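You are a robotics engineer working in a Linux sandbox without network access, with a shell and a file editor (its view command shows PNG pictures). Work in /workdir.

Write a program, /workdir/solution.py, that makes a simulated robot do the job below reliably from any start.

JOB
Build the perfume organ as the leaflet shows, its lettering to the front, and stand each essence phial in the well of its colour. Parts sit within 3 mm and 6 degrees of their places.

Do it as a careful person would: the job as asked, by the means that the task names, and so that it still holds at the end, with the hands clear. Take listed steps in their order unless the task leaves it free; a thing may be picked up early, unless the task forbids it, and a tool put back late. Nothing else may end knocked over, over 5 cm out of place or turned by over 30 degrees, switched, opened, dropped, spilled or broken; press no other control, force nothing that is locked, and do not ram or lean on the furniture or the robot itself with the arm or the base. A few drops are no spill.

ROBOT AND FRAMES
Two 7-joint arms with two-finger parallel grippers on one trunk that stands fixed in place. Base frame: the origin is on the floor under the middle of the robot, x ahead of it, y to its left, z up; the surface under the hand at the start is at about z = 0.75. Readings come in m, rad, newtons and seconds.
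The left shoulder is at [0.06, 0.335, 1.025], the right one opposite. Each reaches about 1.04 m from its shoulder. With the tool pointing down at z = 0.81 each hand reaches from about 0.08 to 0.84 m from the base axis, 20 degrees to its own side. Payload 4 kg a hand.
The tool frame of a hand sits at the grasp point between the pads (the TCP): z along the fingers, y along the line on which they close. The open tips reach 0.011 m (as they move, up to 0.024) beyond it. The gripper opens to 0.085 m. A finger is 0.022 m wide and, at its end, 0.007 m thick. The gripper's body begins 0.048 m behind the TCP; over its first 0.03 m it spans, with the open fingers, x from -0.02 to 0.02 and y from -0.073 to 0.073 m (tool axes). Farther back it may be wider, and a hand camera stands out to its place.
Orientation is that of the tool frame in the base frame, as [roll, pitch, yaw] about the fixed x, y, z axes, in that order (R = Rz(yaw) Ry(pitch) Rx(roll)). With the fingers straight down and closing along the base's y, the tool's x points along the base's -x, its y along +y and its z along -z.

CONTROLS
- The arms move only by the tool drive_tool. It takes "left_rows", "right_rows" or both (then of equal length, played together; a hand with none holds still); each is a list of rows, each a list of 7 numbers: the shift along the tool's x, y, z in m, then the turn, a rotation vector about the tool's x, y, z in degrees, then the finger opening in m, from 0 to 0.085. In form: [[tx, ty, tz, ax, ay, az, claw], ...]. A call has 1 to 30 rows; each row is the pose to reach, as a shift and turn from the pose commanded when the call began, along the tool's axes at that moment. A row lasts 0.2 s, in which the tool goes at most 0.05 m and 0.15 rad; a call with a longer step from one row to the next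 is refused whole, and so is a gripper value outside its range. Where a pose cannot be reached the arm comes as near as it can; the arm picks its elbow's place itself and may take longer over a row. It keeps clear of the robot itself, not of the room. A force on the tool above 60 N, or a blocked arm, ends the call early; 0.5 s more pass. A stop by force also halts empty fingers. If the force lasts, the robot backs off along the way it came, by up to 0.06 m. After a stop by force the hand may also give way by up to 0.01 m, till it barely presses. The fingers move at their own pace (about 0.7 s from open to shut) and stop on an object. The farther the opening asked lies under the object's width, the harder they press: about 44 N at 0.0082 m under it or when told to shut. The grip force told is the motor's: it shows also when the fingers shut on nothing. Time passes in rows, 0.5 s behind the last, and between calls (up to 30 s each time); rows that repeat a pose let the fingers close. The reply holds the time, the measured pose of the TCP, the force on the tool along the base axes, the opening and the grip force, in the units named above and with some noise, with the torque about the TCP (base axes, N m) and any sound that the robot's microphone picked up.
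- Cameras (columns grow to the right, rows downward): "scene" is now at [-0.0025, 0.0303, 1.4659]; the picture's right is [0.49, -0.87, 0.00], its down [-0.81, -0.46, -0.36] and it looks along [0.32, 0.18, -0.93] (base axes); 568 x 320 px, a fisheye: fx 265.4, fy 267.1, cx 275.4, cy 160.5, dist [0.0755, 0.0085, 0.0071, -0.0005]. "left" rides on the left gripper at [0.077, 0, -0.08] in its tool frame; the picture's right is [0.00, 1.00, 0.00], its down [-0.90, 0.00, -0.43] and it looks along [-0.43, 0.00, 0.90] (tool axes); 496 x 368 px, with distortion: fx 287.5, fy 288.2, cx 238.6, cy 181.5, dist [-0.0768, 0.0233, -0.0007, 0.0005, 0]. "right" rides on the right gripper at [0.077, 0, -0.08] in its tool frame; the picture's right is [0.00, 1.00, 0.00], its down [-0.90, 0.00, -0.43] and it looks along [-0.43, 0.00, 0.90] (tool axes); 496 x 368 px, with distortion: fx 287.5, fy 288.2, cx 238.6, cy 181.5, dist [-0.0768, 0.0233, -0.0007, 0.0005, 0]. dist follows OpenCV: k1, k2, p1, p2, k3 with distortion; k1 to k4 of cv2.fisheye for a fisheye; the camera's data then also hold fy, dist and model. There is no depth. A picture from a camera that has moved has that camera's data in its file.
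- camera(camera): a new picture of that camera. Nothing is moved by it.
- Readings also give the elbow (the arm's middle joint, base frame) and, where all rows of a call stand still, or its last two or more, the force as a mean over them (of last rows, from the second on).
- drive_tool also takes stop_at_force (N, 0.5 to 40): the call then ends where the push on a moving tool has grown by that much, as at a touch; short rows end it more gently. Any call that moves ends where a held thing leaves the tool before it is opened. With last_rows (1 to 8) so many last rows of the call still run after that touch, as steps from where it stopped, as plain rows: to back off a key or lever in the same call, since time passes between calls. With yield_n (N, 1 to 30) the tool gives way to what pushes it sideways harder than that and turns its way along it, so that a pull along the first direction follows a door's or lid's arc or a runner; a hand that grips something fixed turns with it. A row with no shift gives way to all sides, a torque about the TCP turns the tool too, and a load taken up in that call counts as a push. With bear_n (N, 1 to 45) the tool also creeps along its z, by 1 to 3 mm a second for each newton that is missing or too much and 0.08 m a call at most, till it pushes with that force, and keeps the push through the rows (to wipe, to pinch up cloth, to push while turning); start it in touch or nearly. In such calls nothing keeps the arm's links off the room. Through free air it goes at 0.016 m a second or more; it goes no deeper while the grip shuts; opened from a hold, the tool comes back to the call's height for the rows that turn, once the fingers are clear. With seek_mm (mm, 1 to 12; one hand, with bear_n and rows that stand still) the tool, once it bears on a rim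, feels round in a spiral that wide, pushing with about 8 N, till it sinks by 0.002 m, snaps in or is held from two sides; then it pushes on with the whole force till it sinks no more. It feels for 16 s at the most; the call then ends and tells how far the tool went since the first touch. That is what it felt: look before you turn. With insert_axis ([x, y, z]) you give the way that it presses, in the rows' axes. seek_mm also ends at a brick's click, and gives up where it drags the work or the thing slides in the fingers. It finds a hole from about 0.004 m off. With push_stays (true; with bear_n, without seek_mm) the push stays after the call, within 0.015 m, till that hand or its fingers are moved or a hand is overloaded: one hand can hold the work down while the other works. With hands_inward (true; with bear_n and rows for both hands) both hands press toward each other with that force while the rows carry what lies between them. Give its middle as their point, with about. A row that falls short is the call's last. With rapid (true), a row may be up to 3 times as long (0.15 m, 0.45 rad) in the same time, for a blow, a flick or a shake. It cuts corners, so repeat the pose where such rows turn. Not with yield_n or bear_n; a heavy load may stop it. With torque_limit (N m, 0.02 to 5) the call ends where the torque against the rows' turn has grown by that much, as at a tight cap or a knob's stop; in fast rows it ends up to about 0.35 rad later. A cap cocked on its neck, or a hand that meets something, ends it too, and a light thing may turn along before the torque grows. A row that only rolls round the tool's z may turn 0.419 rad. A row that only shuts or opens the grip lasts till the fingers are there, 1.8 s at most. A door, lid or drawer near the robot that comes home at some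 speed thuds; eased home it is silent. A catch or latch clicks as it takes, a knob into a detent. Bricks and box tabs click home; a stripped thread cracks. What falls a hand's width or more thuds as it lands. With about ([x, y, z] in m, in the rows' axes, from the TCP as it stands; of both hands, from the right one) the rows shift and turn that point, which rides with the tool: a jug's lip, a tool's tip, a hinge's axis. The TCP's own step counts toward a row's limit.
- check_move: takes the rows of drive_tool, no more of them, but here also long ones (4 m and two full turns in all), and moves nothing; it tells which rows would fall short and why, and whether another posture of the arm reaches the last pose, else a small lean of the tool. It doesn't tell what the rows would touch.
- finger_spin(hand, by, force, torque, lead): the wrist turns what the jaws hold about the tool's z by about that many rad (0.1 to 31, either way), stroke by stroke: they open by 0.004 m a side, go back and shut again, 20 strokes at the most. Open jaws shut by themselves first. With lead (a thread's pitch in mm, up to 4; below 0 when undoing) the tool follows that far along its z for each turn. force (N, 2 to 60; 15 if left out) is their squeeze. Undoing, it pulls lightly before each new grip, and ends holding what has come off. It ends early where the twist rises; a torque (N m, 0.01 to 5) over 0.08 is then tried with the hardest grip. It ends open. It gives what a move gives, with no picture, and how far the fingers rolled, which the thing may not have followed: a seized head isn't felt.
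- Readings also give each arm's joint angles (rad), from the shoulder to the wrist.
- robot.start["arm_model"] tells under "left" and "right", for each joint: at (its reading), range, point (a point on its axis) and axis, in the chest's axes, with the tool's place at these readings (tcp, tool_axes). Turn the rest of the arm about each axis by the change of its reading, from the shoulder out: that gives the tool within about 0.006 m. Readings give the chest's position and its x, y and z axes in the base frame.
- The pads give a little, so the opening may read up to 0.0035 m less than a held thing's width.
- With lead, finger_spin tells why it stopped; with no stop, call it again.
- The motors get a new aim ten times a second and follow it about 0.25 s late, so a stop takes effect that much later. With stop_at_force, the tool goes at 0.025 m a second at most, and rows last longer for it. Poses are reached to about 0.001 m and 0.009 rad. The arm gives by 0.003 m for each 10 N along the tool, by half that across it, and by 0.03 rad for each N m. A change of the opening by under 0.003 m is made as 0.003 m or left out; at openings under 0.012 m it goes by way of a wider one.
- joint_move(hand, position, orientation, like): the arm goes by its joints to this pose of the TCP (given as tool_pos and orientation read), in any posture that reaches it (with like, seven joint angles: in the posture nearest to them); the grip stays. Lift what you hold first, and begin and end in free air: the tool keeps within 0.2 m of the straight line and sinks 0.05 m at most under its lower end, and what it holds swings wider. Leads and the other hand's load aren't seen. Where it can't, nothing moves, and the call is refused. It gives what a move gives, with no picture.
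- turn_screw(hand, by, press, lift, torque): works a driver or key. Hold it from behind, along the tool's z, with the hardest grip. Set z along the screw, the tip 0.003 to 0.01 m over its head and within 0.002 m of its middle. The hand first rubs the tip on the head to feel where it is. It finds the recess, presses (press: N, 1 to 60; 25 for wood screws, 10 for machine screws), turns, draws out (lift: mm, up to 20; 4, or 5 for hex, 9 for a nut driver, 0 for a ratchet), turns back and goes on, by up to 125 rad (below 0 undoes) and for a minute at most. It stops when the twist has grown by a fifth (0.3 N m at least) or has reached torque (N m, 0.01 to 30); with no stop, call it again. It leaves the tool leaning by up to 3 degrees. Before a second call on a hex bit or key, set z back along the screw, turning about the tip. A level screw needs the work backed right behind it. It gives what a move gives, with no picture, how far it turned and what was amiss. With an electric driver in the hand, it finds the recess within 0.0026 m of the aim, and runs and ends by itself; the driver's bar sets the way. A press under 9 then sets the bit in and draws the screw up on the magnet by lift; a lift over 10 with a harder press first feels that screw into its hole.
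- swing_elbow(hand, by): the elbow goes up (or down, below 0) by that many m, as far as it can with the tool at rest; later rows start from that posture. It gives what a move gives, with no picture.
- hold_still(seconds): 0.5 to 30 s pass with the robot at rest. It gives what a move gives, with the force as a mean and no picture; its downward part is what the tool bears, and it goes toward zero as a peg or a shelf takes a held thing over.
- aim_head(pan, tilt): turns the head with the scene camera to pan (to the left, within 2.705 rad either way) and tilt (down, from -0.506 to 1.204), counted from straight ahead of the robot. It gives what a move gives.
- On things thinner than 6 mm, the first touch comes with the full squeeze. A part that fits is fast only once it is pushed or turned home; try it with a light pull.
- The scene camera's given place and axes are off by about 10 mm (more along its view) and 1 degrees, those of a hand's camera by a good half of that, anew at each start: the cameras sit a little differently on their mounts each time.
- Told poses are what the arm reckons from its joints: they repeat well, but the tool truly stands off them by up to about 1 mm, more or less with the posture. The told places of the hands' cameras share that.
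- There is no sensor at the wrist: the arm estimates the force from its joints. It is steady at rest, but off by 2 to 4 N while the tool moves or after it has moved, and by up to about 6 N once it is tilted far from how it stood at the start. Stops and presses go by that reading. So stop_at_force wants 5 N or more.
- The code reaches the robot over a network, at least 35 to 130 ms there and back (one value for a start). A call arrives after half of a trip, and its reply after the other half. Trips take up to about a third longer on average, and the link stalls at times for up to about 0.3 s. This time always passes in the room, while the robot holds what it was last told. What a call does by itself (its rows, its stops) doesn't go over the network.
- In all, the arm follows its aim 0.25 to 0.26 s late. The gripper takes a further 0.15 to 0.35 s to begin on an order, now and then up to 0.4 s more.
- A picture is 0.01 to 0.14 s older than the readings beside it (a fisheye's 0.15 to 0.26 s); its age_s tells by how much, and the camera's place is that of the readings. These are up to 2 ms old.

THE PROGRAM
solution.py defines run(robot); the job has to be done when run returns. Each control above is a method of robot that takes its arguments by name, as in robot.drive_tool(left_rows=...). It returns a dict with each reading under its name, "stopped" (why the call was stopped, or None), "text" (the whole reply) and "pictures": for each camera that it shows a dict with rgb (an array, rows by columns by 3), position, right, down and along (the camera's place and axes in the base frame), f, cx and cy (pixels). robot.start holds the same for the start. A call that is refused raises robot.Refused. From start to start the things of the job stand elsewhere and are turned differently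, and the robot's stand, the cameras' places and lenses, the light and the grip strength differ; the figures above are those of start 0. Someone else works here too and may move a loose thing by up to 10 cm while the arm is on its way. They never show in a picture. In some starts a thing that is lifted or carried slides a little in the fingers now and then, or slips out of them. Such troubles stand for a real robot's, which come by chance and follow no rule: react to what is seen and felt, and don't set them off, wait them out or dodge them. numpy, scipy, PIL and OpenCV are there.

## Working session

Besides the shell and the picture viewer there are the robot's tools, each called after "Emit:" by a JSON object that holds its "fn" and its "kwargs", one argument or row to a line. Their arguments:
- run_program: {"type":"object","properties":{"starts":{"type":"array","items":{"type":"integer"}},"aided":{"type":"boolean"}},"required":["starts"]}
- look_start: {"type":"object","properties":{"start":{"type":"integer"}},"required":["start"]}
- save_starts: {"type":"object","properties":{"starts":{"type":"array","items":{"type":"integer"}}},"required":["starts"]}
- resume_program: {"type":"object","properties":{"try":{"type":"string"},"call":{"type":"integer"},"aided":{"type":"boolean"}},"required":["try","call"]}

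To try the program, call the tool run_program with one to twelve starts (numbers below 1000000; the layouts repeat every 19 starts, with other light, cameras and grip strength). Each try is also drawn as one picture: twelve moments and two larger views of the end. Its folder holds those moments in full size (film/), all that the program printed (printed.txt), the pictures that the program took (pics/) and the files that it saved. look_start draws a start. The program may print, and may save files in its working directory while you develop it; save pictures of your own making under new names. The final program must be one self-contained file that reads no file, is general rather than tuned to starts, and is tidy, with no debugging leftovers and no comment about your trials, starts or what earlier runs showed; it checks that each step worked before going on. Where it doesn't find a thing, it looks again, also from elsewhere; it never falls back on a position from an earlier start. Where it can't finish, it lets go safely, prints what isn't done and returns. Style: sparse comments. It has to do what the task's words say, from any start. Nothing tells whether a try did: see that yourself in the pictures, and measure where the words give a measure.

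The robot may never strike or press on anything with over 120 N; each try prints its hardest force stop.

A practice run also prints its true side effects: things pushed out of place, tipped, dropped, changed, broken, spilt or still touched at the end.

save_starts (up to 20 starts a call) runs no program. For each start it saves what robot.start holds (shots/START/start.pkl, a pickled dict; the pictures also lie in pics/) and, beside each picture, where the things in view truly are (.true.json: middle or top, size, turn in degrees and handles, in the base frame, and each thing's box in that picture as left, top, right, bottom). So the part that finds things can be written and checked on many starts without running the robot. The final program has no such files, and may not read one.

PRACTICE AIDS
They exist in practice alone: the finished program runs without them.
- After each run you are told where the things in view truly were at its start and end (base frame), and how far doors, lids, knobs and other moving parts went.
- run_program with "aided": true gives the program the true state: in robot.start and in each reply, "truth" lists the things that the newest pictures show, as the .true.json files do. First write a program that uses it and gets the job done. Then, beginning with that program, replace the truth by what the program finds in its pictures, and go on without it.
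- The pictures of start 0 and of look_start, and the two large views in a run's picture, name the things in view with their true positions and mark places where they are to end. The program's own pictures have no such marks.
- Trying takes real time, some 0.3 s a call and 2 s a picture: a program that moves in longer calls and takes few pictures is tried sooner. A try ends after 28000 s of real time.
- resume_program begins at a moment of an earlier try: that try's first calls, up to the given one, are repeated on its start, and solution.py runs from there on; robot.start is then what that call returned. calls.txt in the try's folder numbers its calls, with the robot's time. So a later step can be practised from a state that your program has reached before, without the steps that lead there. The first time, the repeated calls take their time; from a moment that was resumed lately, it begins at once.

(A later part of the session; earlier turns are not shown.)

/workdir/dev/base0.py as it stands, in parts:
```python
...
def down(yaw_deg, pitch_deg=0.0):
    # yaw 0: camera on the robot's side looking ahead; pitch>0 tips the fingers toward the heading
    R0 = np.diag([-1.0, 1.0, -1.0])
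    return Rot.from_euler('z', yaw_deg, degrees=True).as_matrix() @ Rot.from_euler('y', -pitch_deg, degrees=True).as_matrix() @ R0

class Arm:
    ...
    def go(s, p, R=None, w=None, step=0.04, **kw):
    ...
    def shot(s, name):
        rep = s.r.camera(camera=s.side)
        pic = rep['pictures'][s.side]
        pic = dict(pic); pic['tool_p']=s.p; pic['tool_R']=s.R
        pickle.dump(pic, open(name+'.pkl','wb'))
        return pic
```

View /workdir/runs/002_start0/film.png

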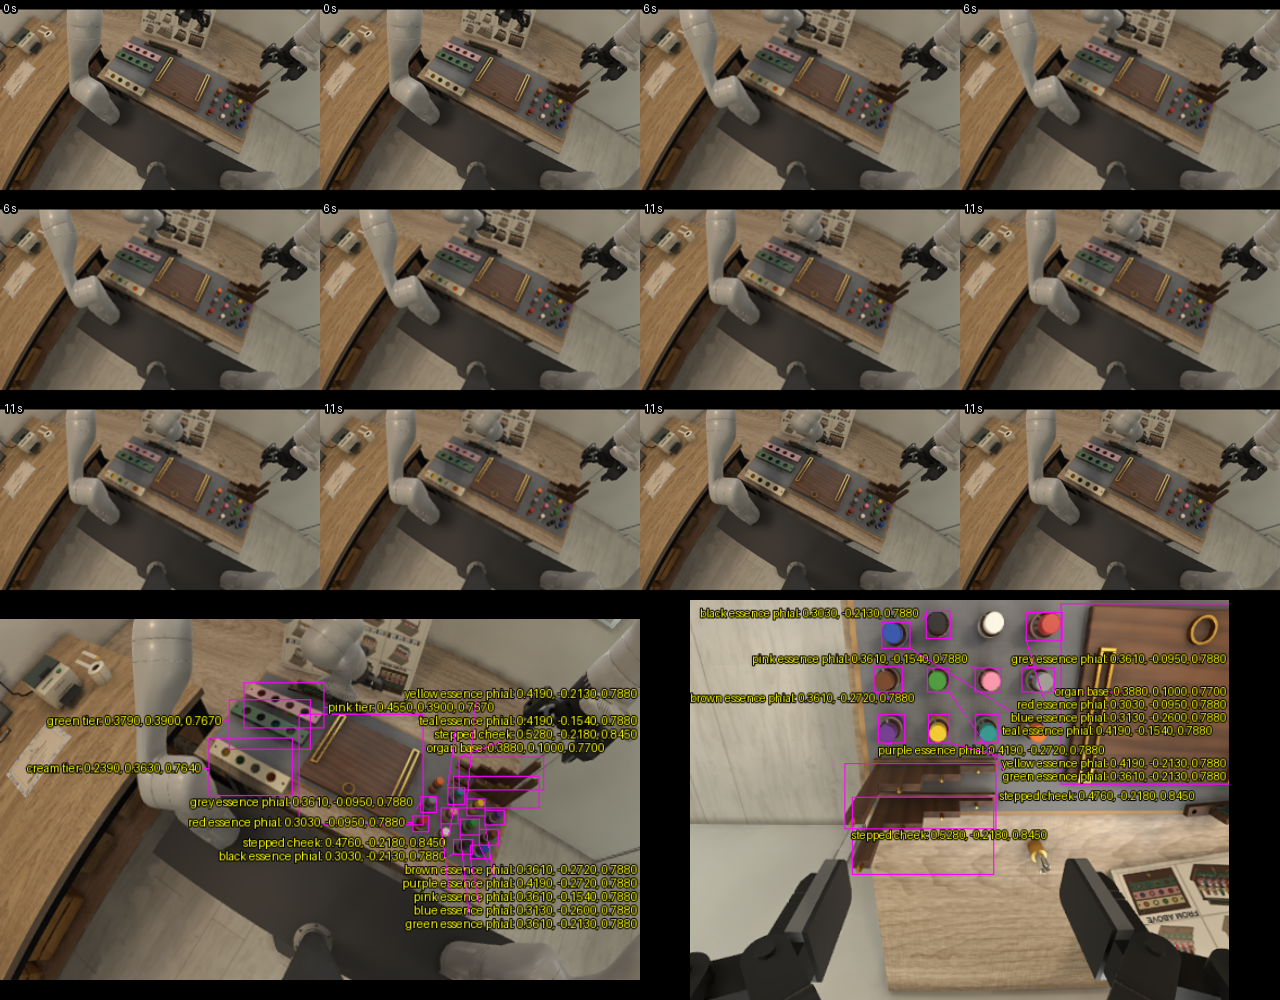

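View /workdir/v/l1.png

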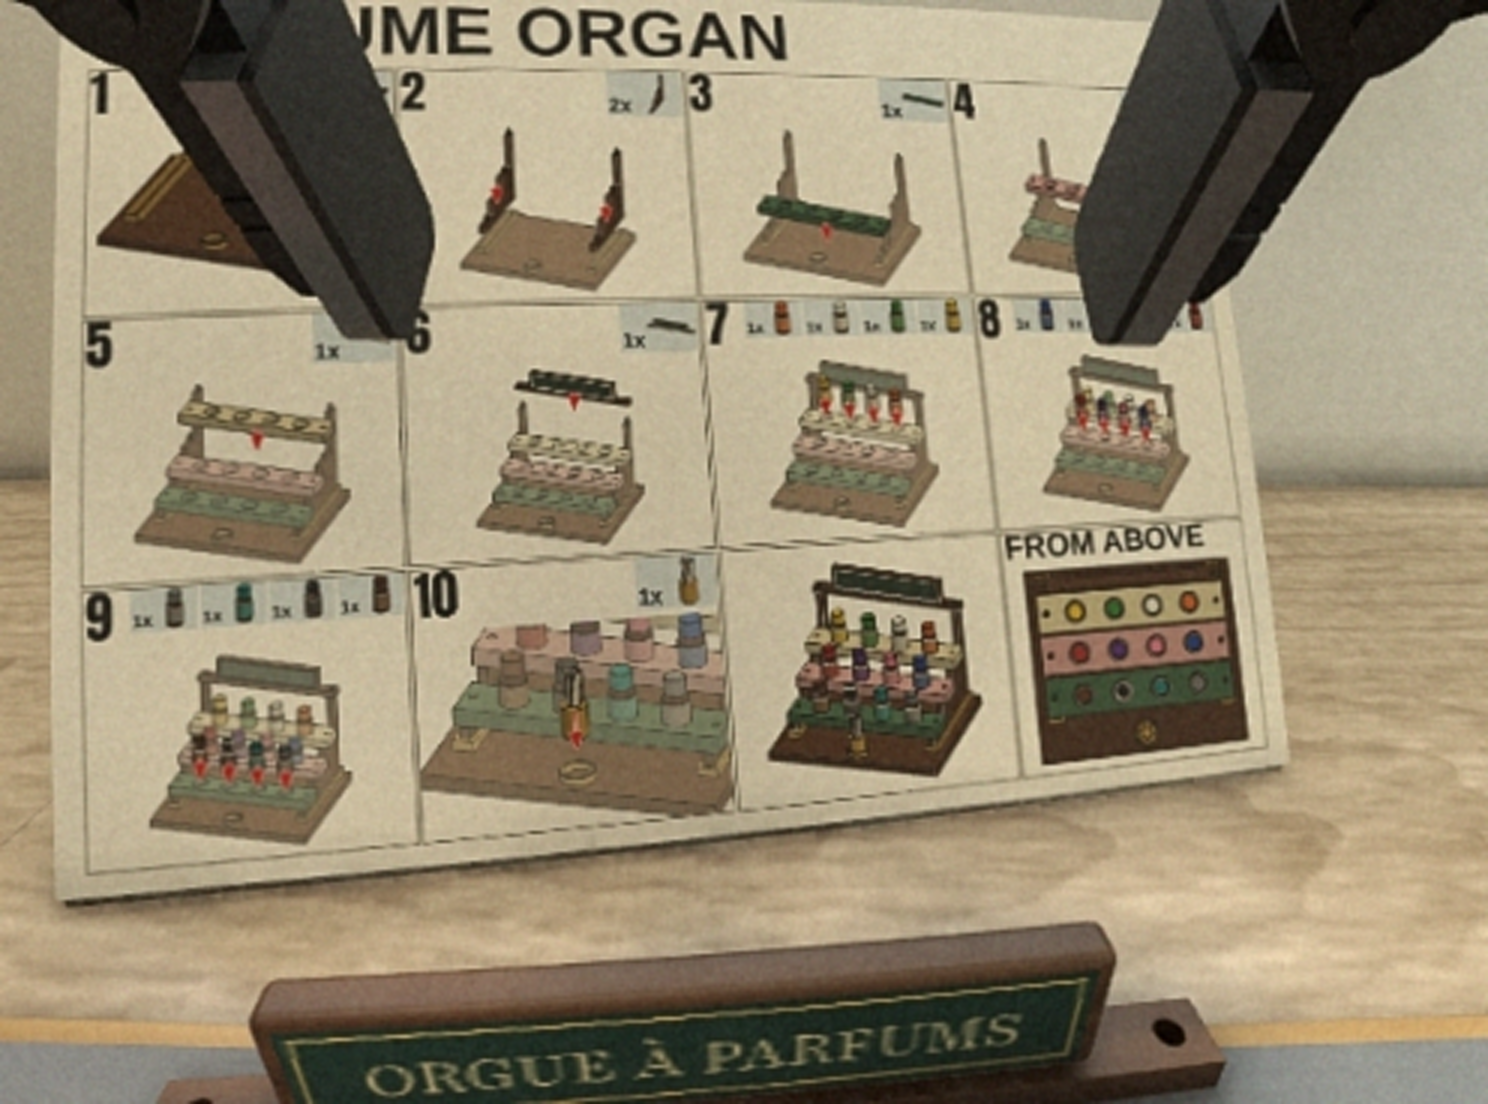

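View /workdir/v/l2.png

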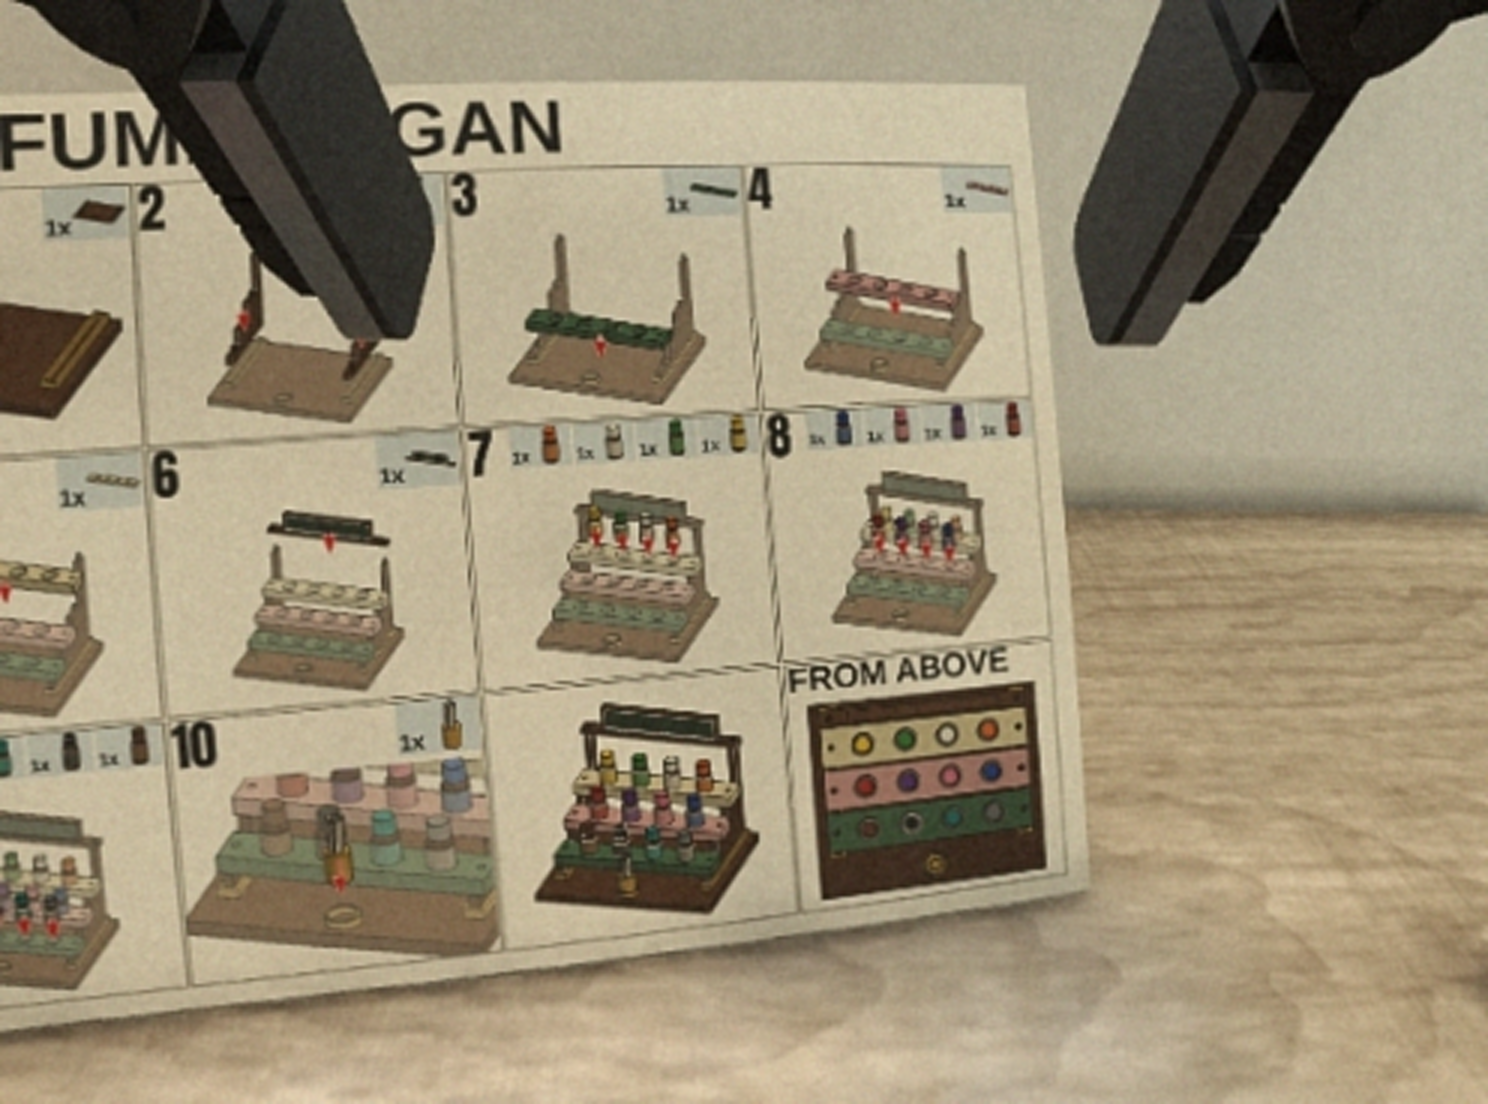

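View /workdir/v/l5.png

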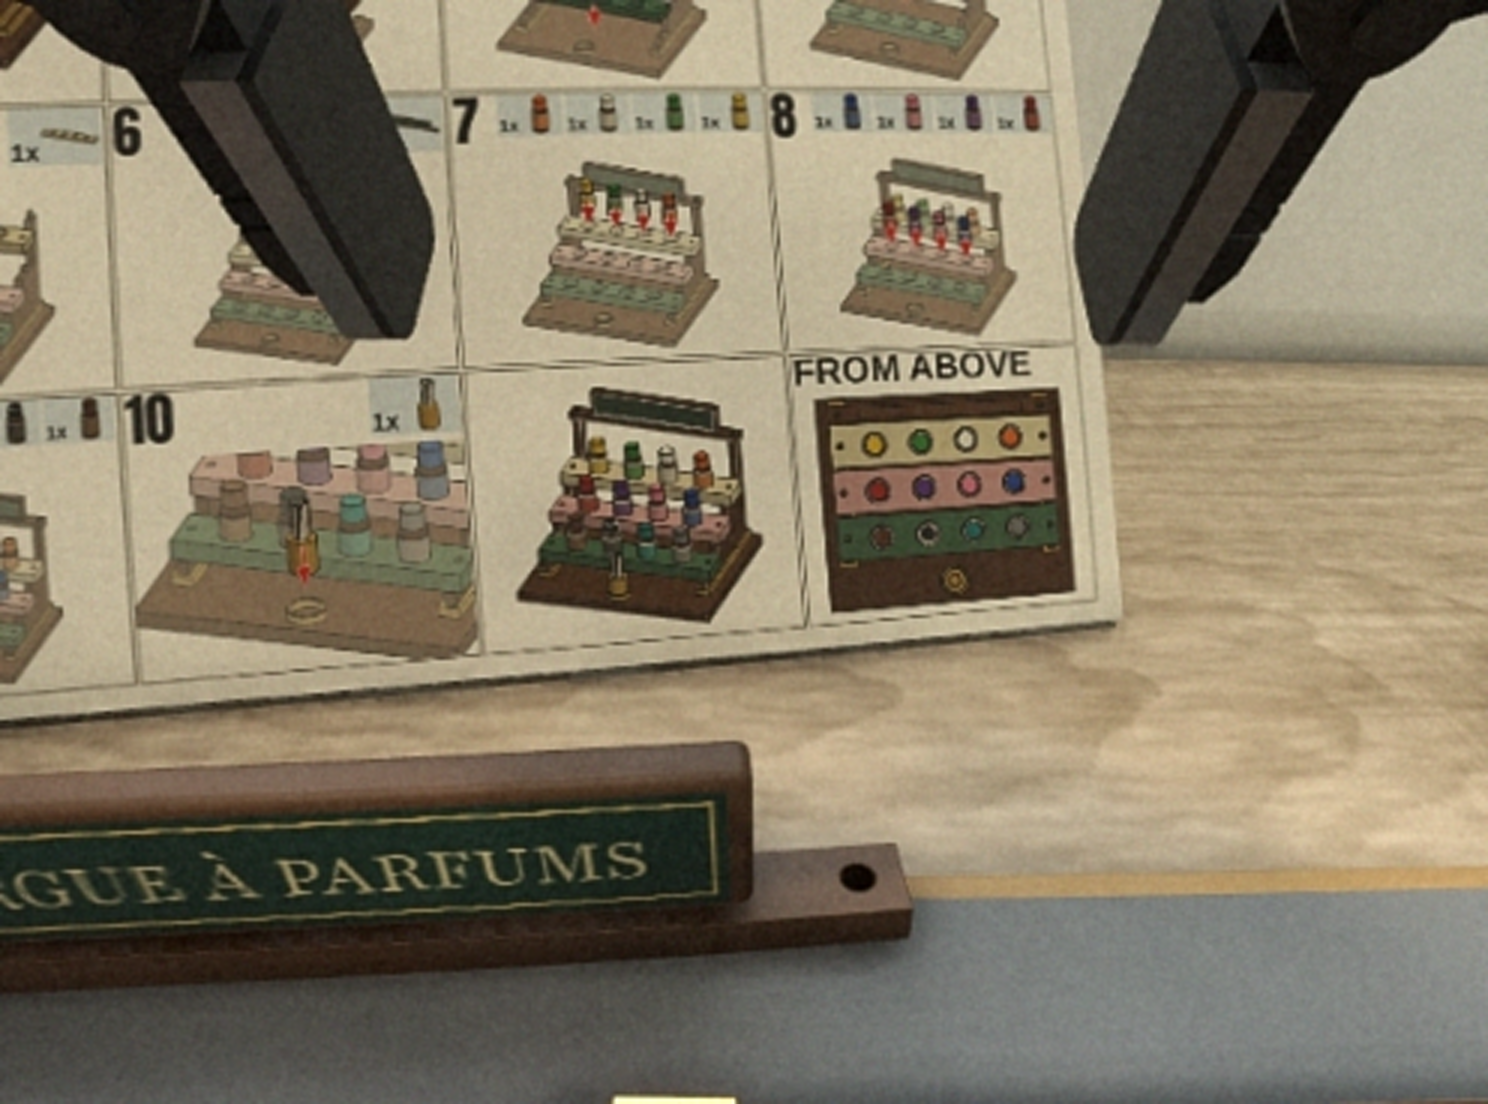

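Emit:
{"fn": "look_start", "kwargs": {
  "start": 1
}}

```text
time_s: 0.0
left_tool_pos: [0.4538, 0.0726, 1.0775]
left_orientation: [3.142, 0.0, 3.142]
left_contact_force: [0.0, 0.0, 0.0]
left_moment: [0.0, 0.0, 0.0]
left_width: 0.0853
left_gripper_force: 0.1
left_joint angles: [0.365, 0.408, -0.339, 1.265, 0.133, 1.489, 2.452]
left_elbow: [0.2162, 0.277, 1.412]
right_tool_pos: [0.4489, -0.3067, 1.0896]
right_orientation: [-3.142, 0.0, 3.141]
right_contact_force: [0.0, 0.0, 0.0]
right_moment: [0.0, 0.0, 0.0]
right_width: 0.0853
right_gripper_force: 0.2
right_joint angles: [-0.826, 0.539, -1.468, 1.485, 0.536, 1.592, 2.529]
right_elbow: [0.1952, -0.4919, 1.3892]
chest position: [-0.0001, 0.0001, 1.0247]
chest axes: [[1.0, 0.0004, 0.0], [-0.0004, 1.0, 0.0], [0.0, 0.0, 1.0]]
head pan, tilt: [-0.22, 0.946]
pictures: runs/003_start1/pics/000_scene.png, runs/003_start1/pics/000_right.png, runs/003_start1/pics/000_left.png
```

```bash
cd /workdir; python3 - <<'E'
import json,pickle
for i in range(19):
    d=json.load(open(f'shots/{i}/pics/000_scene.true.json'))
    s=pickle.load(open(f'shots/{i}/start.pkl','rb'))
    b=[x for x in d['things'] if x['name']=='organ base'][0]
    ph=[x for x in d['things'] if 'phial' in x['name']]
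    p=s['pictures']
    print(i,b['foot_top_z'],b['size'],set(tuple(x['foot_top_z']) for x in ph),set(tuple(x['size']) for x in ph), p['left']['rgb'].shape,p['left']['f'],p['right']['f'],p['left']['dist'][:2],p['scene']['rgb'].shape,p['scene']['f'],p['scene']['position'],s['left_joint angles'][6],s['right_joint angles'][6])
E
```

```text
0 [0.759, 0.782] [0.27, 0.22, 0.023] {(0.759, 0.817)} {(0.025, 0.025, 0.058)} (368, 496, 3) 287.5 287.5 [-0.0768  0.0233] (320, 568, 3) 265.4 [-0.0025  0.0303  1.4659] 2.546 2.41
1 [0.759, 0.782] [0.27, 0.22, 0.023] {(0.759, 0.817)} {(0.025, 0.025, 0.058)} (368, 496, 3) 287.5 287.5 [-0.0768  0.0233] (320, 568, 3) 265.4 [ 0.0238 -0.0179  1.4843] 2.452 2.529
2 [0.759, 0.782] [0.27, 0.22, 0.023] {(0.759, 0.817)} {(0.025, 0.025, 0.058)} (368, 496, 3) 287.5 287.5 [-0.0768  0.0233] (320, 568, 3) 265.4 [0.032  0.0373 1.5046] 2.424 2.347
3 [0.759, 0.782] [0.27, 0.22, 0.023] {(0.759, 0.817)} {(0.025, 0.025, 0.058)} (368, 496, 3) 287.5 287.5 [-0.0768  0.0233] (320, 568, 3) 265.4 [ 0.0192 -0.0066  1.4775] 2.494 2.402
4 [0.759, 0.782] [0.27, 0.22, 0.023] {(0.759, 0.817)} {(0.025, 0.025, 0.058)} (368, 496, 3) 287.5 287.5 [-0.0768  0.0233] (320, 568, 3) 265.4 [ 0.0171 -0.0252  1.4793] 2.466 2.407
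5 [0.759, 0.782] [0.27, 0.22, 0.023] {(0.759, 0.817)} {(0.025, 0.025, 0.058)} (368, 496, 3) 287.5 287.5 [-0.0768  0.0233] (320, 568, 3) 265.4 [0.0328 0.0331 1.5029] 2.499 2.475
6 [0.759, 0.782] [0.27, 0.22, 0.023] {(0.759, 0.817)} {(0.025, 0.025, 0.058)} (368, 496, 3) 287.5 287.5 [-0.0768  0.0233] (320, 568, 3) 265.4 [0.0187 0.0054 1.4769] 2.267 2.363
7 [0.759, 0.782] [0.27, 0.22, 0.023] {(0.759, 0.817)} {(0.025, 0.025, 0.058)} (368, 496, 3) 287.5 287.5 [-0.0768  0.0233] (320, 568, 3) 265.4 [0.0184 0.0211 1.4794] 2.752 2.532
8 [0.759, 0.782] [0.27, 0.22, 0.023] {(0.759, 0.817)} {(0.025, 0.025, 0.058)} (368, 496, 3) 287.5 287.5 [-0.0768  0.0233] (320, 568, 3) 265.4 [0.0173 0.0154 1.477 ] 2.55 2.468
9 [0.759, 0.782] [0.27, 0.22, 0.023] {(0.759, 0.817)} {(0.025, 0.025, 0.058)} (368, 496, 3) 287.5 287.5 [-0.0768  0.0233] (320, 568, 3) 265.4 [0.0187 0.009  1.4773] 2.423 2.466
10 [0.759, 0.782] [0.27, 0.22, 0.023] {(0.759, 0.817)} {(0.025, 0.025, 0.058)} (368, 496, 3) 287.5 287.5 [-0.0768  0.0233] (320, 568, 3) 265.4 [0.0161 0.0465 1.4891] 2.695 2.541
11 [0.759, 0.782] [0.27, 0.22, 0.023] {(0.759, 0.817)} {(0.025, 0.025, 0.058)} (368, 496, 3) 287.5 287.5 [-0.0768  0.0233] (320, 568, 3) 265.4 [ 0.029  -0.0164  1.4901] 2.215 -2.58
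12 [0.759, 0.782] [0.27, 0.22, 0.023] {(0.759, 0.817)} {(0.025, 0.025, 0.058)} (368, 496, 3) 287.5 287.5 [-0.0768  0.0233] (320, 568, 3) 265.4 [0.0153 0.011  1.4743] 2.686 2.419
13 [0.759, 0.782] [0.27, 0.22, 0.023] {(0.759, 0.817)} {(0.025, 0.025, 0.058)} (368, 496, 3) 287.5 287.5 [-0.0768  0.0233] (320, 568, 3) 265.4 [ 0.0242 -0.0306  1.4892] 2.407 -2.709
14 [0.759, 0.782] [0.27, 0.22, 0.023] {(0.759, 0.817)} {(0.025, 0.025, 0.058)} (368, 496, 3) 287.5 287.5 [-0.0768  0.0233] (320, 568, 3) 265.4 [0.0364 0.0016 1.499 ] 2.768 2.494
15 [0.759, 0.782] [0.27, 0.22, 0.023] {(0.759, 0.817)} {(0.025, 0.025, 0.058)} (368, 496, 3) 287.5 287.5 [-0.0768  0.0233] (320, 568, 3) 265.4 [ 0.0415 -0.0213  1.5133] 2.525 2.395
16 [0.759, 0.782] [0.27, 0.22, 0.023] {(0.759, 0.817)} {(0.025, 0.025, 0.058)} (368, 496, 3) 287.5 287.5 [-0.0768  0.0233] (320, 568, 3) 265.4 [ 0.0121 -0.0047  1.471 ] 2.496 -2.416
17 [0.759, 0.782] [0.27, 0.22, 0.023] {(0.759, 0.817)} {(0.025, 0.025, 0.058)} (368, 496, 3) 287.5 287.5 [-0.0768  0.0233] (320, 568, 3) 265.4 [0.0284 0.0237 1.4917] 2.47 2.529
18 [0.759, 0.782] [0.27, 0.22, 0.023] {(0.759, 0.817)} {(0.025, 0.025, 0.058)} (368, 496, 3) 287.5 287.5 [-0.0768  0.0233] (320, 568, 3) 265.4 [0.0173 0.0114 1.4763] 2.478 -2.608
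```

```bash
cd /workdir; python3 - <<'E'
import cv2,numpy as np
a=cv2.imread('runs/003_start1/pics/000_scene.png'); b=cv2.imread('runs/003_start1/pics/000_left.png')
a=cv2.copyMakeBorder(a,0,48,0,0,cv2.BORDER_CONSTANT)
cv2.imwrite('v/a.png',cv2.resize(np.hstack([a,b]),None,fx=1.5,fy=1.5,interpolation=cv2.INTER_CUBIC))
E
```

```text
(no output)
```

View /workdir/v/a.png

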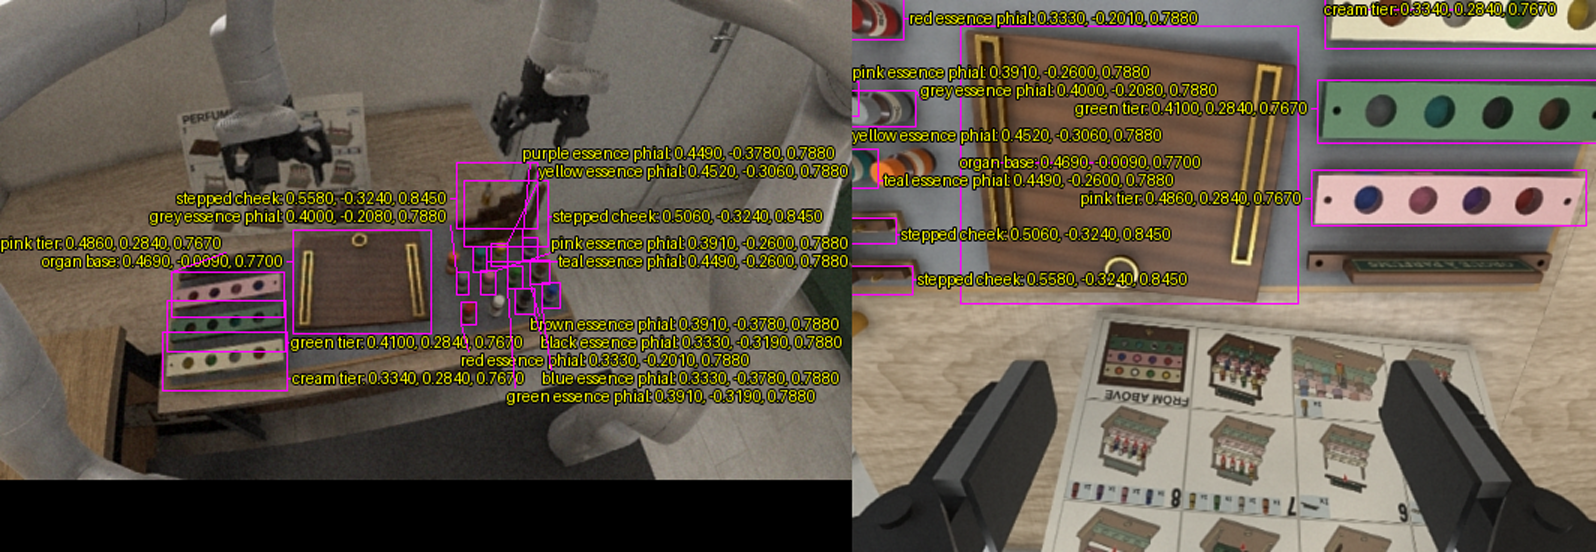

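```bash
cd /workdir; cat dev/base0.py > solution.py; cat >> solution.py <<'E'

def run(robot):
    L = Arm(robot,'left'); R = Arm(robot,'right')
    def seq(A, tag, poses):
        for i,(p,yaw,pit) in enumerate(poses):
            A.go(p, down(yaw,pit)); A.go(p, down(yaw,pit)); A.shot(f'{tag}{i:02d}')
            print(tag,i,p,yaw,pit,np.round(A.p-p,4),A.rep[A.side+'_joint angles'])
    L.go([0.45,0.35,1.05], down(0))
    seq(R,'r',[([0.38,-0.18,1.0],0,0),([0.34,-0.18,0.90],0,0),([0.33,-0.12,0.87],0,0),([0.36,-0.16,0.90],90,0),
       ([0.36,-0.18,1.0],90,0),([0.36,-0.18,1.0],180,0),([0.36,-0.18,1.0],180,-25),([0.36,-0.18,1.0],270,0),
       ([0.50,-0.18,1.0],270,0),([0.50,-0.14,0.93],270,0),([0.50,-0.10,0.88],270,15),([0.45,-0.05,0.95],200,0),([0.42,0.0,0.90],180,0),
       ([0.36,0.0,0.84],180,0),([0.42,0.0,0.84],90,0),([0.40,0.1,0.95],90,0),([0.30,0.1,0.83],30,0),([0.42,0.0,0.84],0,0),([0.42,0.1,1.0],0,0),
       ([0.52,-0.03,0.87],0,10),([0.48,-0.04,0.83],0,25),([0.42,-0.1,0.95],0,0),([0.40,-0.22,0.92],0,35),([0.36,-0.22,0.90],0,45),([0.42,-0.23,0.99],0,15),([0.42,-0.25,1.05],0,0)])
    seq(L,'l',[([0.42,0.38,1.0],0,0),([0.44,0.39,0.90],0,0),([0.44,0.45,0.84],0,0),([0.44,0.33,0.84],0,0),([0.30,0.36,0.88],0,0),([0.42,0.39,0.90],90,0),
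       ([0.42,0.39,0.95],180,0),([0.42,0.39,0.95],180,-25),([0.42,0.39,0.95],270,0),([0.50,0.33,0.88],270,0),([0.50,0.30,0.95],180,0),([0.50,0.20,0.88],90,0),([0.52,0.25,0.90],0,0),
       ([0.47,0.25,0.85],0,25),([0.42,0.21,0.84],0,0),([0.42,0.1,1.0],0,0)])
    # the hands look at each other
    L.go([0.40,0.12,1.0],down(0)); R.go([0.40,-0.15,1.05],down(90)); R.go([0.40,-0.15,1.05],down(90,55)); R.shot('h0')
    L.go([0.40,0.12,1.0],down(90)); R.shot('h1')
    L.go([0.40,0.12,1.0],down(90),w=0.03); R.shot('h2')
    L.go([0.40,0.12,1.0],down(90),w=0.0); R.shot('h3'); L.shot('h4')
E
```

```text
(no output)
```

Emit:
{"fn": "run_program", "kwargs": {
  "starts": [0]
}}

```text
start 0: the program ran to its end; ended at 113 s after 138 calls; force stops 0; side effects: none; picture: runs/004_start0/film.png
truly, at the start (base frame, m): organ base middle [0.388, 0.1, 0.77], turned -90.0 degrees; stepped cheek middle [0.476, -0.218, 0.845], turned -180.0 degrees; stepped cheek middle [0.528, -0.218, 0.845], turned -180.0 degrees; green tier middle [0.379, 0.39, 0.767], turned -90.0 degrees; brown essence phial middle [0.361, -0.272, 0.788], turned -69.0 degrees; black essence phial middle [0.303, -0.213, 0.788], turned -134.0 degrees; teal essence phial middle [0.419, -0.154, 0.788], turned -43.0 degrees; grey essence phial middle [0.361, -0.095, 0.788], turned -108.0 degrees; pink tier middle [0.455, 0.39, 0.767], turned -90.0 degrees; red essence phial middle [0.303, -0.095, 0.788], turned -160.0 degrees; purple essence phial middle [0.419, -0.272, 0.788], turned -17.0 degrees; pink essence phial middle [0.361, -0.154, 0.788], turned -95.0 degrees; blue essence phial middle [0.313, -0.26, 0.788], turned 116.0 degrees; cream tier middle [0.239, 0.363, 0.764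], turned -91.0 degrees; yellow essence phial middle [0.419, -0.213, 0.788], turned -30.0 degrees; green essence phial middle [0.361, -0.213, 0.788], turned -82.0 degrees
truly, at the end (base frame, m): organ base middle [0.388, 0.1, 0.77], turned -90.0 degrees; stepped cheek middle [0.476, -0.218, 0.845], turned -180.0 degrees; stepped cheek middle [0.528, -0.218, 0.845], turned -180.0 degrees; green tier middle [0.379, 0.39, 0.767], turned -90.0 degrees; brown essence phial middle [0.361, -0.272, 0.788], turned -69.0 degrees; black essence phial middle [0.303, -0.213, 0.788], turned -134.0 degrees; teal essence phial middle [0.419, -0.154, 0.788], turned -43.0 degrees; grey essence phial middle [0.361, -0.095, 0.788], turned -108.0 degrees; pink tier middle [0.455, 0.39, 0.767], turned -90.0 degrees; red essence phial middle [0.303, -0.095, 0.788], turned -160.0 degrees; purple essence phial middle [0.419, -0.272, 0.788], turned -17.0 degrees; pink essence phial middle [0.361, -0.154, 0.788], turned -95.0 degrees; blue essence phial middle [0.313, -0.26, 0.788], turned 116.0 degrees; cream tier middle [0.239, 0.363, 0.764], turned -91.0 degrees; yellow essence phial middle [0.419, -0.213, 0.788], turned -30.0 degrees; green essence phial middle [0.361, -0.213, 0.788], turned -82.0 degrees
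18 [0.42, 0.1, 1.0] 0 0 [-0.0003  0.0005 -0.0009] [0.379, 1.068, -1.566, 1.08, 1.119, 1.791, 1.625]
r 19 [0.52, -0.03, 0.87] 0 10 [0.0001 0.0002 0.0003] [-0.002, 1.187, -1.491, 1.539, 1.365, 1.503, 1.614]
r 20 [0.48, -0.04, 0.83] 0 25 [ 0.      0.0002 -0.0002] [0.075, 1.011, -1.208, 1.936, 1.569, 1.215, 1.168]
r 21 [0.42, -0.1, 0.95] 0 0 [ 0.      0.     -0.0007] [-0.209, 0.929, -1.543, 1.684, 0.927, 1.482, 1.707]
r 22 [0.4, -0.22, 0.92] 0 35 [ 0.0009  0.     -0.0001] [-0.531, 0.621, -1.595, 2.487, 1.546, 1.089, 1.045]
r 23 [0.36, -0.22, 0.9] 0 45 [0.0341 0.0017 0.0171] [-0.476, 0.527, -1.503, 2.531, 1.6, 1.0, 0.946]
r 24 [0.42, -0.23, 0.99] 0 15 [ 0.0001 -0.0002  0.    ] [-0.714, 0.798, -1.84, 2.007, 1.033, 1.4, 1.749]
r 25 [0.42, -0.25, 1.05] 0 0 [-0.0005  0.0011  0.0002] [-0.677, 0.829, -1.831, 1.655, 0.808, 1.702, 2.011]
l 0 [0.42, 0.38, 1.0] 0 0 [ 0.0004 -0.0002  0.0004] [-0.768, 0.267, -0.785, 1.789, 0.204, 1.168, 3.061]
l 1 [0.44, 0.39, 0.9] 0 0 [-0.0002  0.0007  0.0012] [-0.747, 0.496, -0.819, 1.911, 0.45, 0.927, 2.852]
l 2 [0.44, 0.45, 0.84] 0 0 [0.     0.0003 0.0003] [-0.843, 0.646, -0.78, 1.944, 0.625, 0.81, 2.854]
l 3 [0.44, 0.33, 0.84] 0 0 [-0.0001  0.     -0.0007] [-0.539, 0.609, -0.77, 2.007, 0.614, 0.77, 2.541]
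l 4 [0.3, 0.36, 0.88] 0 0 [ 0.0003 -0.0002  0.    ] [-1.023, 0.286, -1.049, 2.344, 0.379, 0.693, 2.834]
l 5 [0.42, 0.39, 0.9] 90 0 [0.0002 0.0001 0.0001] [-0.571, 0.38, -0.524, 1.977, 0.25, 0.848, 1.482]
l 6 [0.42, 0.39, 0.95] 180 0 [-0.0001 -0.0001 -0.0007] [-0.323, 0.255, -0.188, 1.908, 0.056, 0.981, 0.108]
l 7 [0.42, 0.39, 0.95] 180 -25 [-0.0001 -0.0005 -0.0009] [-0.463, 0.026, -0.209, 2.3, -0.253, 0.407, 0.469]
l 8 [0.42, 0.39, 0.95] 270 0 [ 0.0008  0.0003 -0.0005] [-0.082, 0.248, 0.11, 1.909, -0.035, 0.988, -1.36]
l 9 [0.5, 0.33, 0.88] 270 0 [0.0005 0.0003 0.0009] [0.038, 0.494, 0.059, 1.787, -0.035, 0.855, -1.541]
l 10 [0.5, 0.3, 0.95] 180 0 [ 0.0004 -0.0007 -0.0012] [-0.161, 0.433, -0.326, 1.658, 0.152, 1.077, -0.211]
l 11 [0.5, 0.2, 0.88] 90 0 [ 0.0004 -0.0001  0.0003] [-0.162, 0.646, -0.696, 1.7, 0.482, 0.97, 0.855]
l 12 [0.52, 0.25, 0.9] 0 0 [ 0.0002  0.0008 -0.0008] [-0.456, 0.81, -1.108, 1.634, 0.771, 1.203, 2.311]
l 13 [0.47, 0.25, 0.85] 0 25 [ 0.0003  0.     -0.0006] [-0.298, 0.51, -0.756, 2.299, 1.559, 0.471, 1.381]
l 14 [0.42, 0.21, 0.84] 0 0 [ 0.0005  0.0006 -0.001 ] [-0.368, 0.745, -1.047, 2.0, 0.84, 0.913, 2.004]
l 15 [0.42, 0.1, 1.0] 0 0 [ 0.0002 -0.0001  0.0004] [-0.168, 0.593, -1.199, 1.595, 0.565, 1.34, 2.037]
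```

```bash
cd /workdir; head -19 runs/004_start0/printed.txt; cat > dev/mont.py <<'E'
import cv2,pickle,numpy as np,sys,glob
def mont(ims,out,cols=3,s=1.0,labels=None):
    ims=[cv2.resize(np.ascontiguousarray(i),None,fx=s,fy=s,interpolation=cv2.INTER_CUBIC) if s!=1 else np.ascontiguousarray(i).copy() for i in ims]
    H=max(i.shape[0] for i in ims); W=max(i.shape[1] for i in ims)
    ims=[cv2.copyMakeBorder(i,0,H-i.shape[0],0,W-i.shape[1],cv2.BORDER_CONSTANT) for i in ims]
    if labels:
        for i,l in zip(ims,labels): cv2.putText(i,str(l),(4,16),0,0.55,(0,255,255),2)
    while len(ims)%cols: ims.append(np.zeros_like(ims[0]))
    cv2.imwrite(out,np.vstack([np.hstack(ims[i:i+cols]) for i in range(0,len(ims),cols)]))
if __name__=='__main__':
    out,cols,s=sys.argv[1],int(sys.argv[2]),float(sys.argv[3]); fs=sys.argv[4:]
    ims=[pickle.load(open(f,'rb'))['rgb'][:,:,::-1] if f.endswith('pkl') else cv2.imread(f) for f in fs]
    mont(ims,out,cols,s,[f.split('/')[-1][:-4] for f in fs])
E
python3 dev/mont.py v/a.png 4 0.9 runs/004_start0/r0*.pkl runs/004_start0/r1[0-5].pkl;  python3 dev/mont.py v/b.png 4 0.9 runs/004_start0/r1[6-9].pkl runs/004_start0/r2*.pkl runs/004_start0/h*.pkl; python3 dev/mont.py v/c.png 4 0.9 runs/004_start0/l*.pkl
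```

```text
r 0 [0.38, -0.18, 1.0] 0 0 [0.0005 0.0003 0.0009] [-0.476, 0.389, -1.225, 1.812, 0.393, 1.216, 2.279]
r 1 [0.34, -0.18, 0.9] 0 0 [ 0.0003 -0.0002 -0.0005] [-0.346, 0.459, -1.101, 2.107, 0.527, 0.888, 2.077]
r 2 [0.33, -0.12, 0.87] 0 0 [0.0006 0.0006 0.0006] [-0.051, 0.541, -0.979, 2.082, 0.616, 0.834, 1.845]
r 3 [0.36, -0.16, 0.9] 90 0 [-0.0003 -0.0005 -0.0003] [-0.367, 1.047, -1.705, 2.03, 1.045, 1.454, 3.046]
r 4 [0.36, -0.18, 1.0] 90 0 [-0.0002  0.0009  0.0003] [-0.396, 1.051, -2.002, 1.855, 0.93, 1.784, 3.058]
r 5 [0.36, -0.18, 1.0] 180 0 [-0.0031  0.0011 -0.0007] [-0.244, 1.253, -2.222, 1.876, 1.018, 2.047, 3.058]
r 6 [0.36, -0.18, 1.0] 180 -25 [-0.0043  0.0009 -0.0012] [-0.243, 1.255, -2.224, 1.88, 1.016, 2.047, 3.061]
r 7 [0.36, -0.18, 1.0] 270 0 [-0.0063  0.0019 -0.0024] [-0.237, 1.251, -2.224, 1.892, 1.019, 2.046, 3.065]
r 8 [0.5, -0.18, 1.0] 270 0 [-0.148   0.0027 -0.0031] [-0.234, 1.251, -2.224, 1.897, 1.018, 2.044, 3.067]
r 9 [0.5, -0.14, 0.93] 270 0 [-0.1481 -0.0364  0.066 ] [-0.23, 1.255, -2.224, 1.901, 1.019, 2.044, 3.07]
r 10 [0.5, -0.1, 0.88] 270 15 [-0.1503 -0.0751  0.1148] [-0.222, 1.26, -2.234, 1.913, 1.023, 2.047, 3.06]
r 11 [0.45, -0.05, 0.95] 200 0 [-0.101  -0.1237  0.0432] [-0.216, 1.264, -2.231, 1.916, 1.025, 2.046, 3.061]
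r 12 [0.42, 0.0, 0.9] 180 0 [-0.0722 -0.1711  0.0916] [-0.209, 1.265, -2.231, 1.92, 1.026, 2.042, 3.07]
r 13 [0.36, 0.0, 0.84] 180 0 [-0.0148 -0.1661  0.1464] [-0.187, 1.281, -2.232, 1.936, 1.038, 2.046, 3.065]
r 14 [0.42, 0.0, 0.84] 90 0 [0.0002 0.0004 0.0005] [0.093, 1.415, -1.733, 1.625, 1.407, 1.723, 2.974]
r 15 [0.4, 0.1, 0.95] 90 0 [0.0003 0.0001 0.    ] [0.37, 1.239, -1.756, 1.234, 1.306, 1.847, 3.037]
r 16 [0.3, 0.1, 0.83] 30 0 [-0.0003  0.001   0.0002] [0.405, 1.319, -1.576, 1.618, 1.323, 1.566, 1.644]
r 17 [0.42, 0.0, 0.84] 0 0 [ 0.0006  0.0007 -0.0002] [0.077, 1.293, -1.576, 1.625, 1.295, 1.56, 1.442]
r 18 [0.42, 0.1, 1.0] 0 0 [-0.0003  0.0005 -0.0009] [0.379, 1.068, -1.566, 1.08, 1.119, 1.791, 1.625]
```

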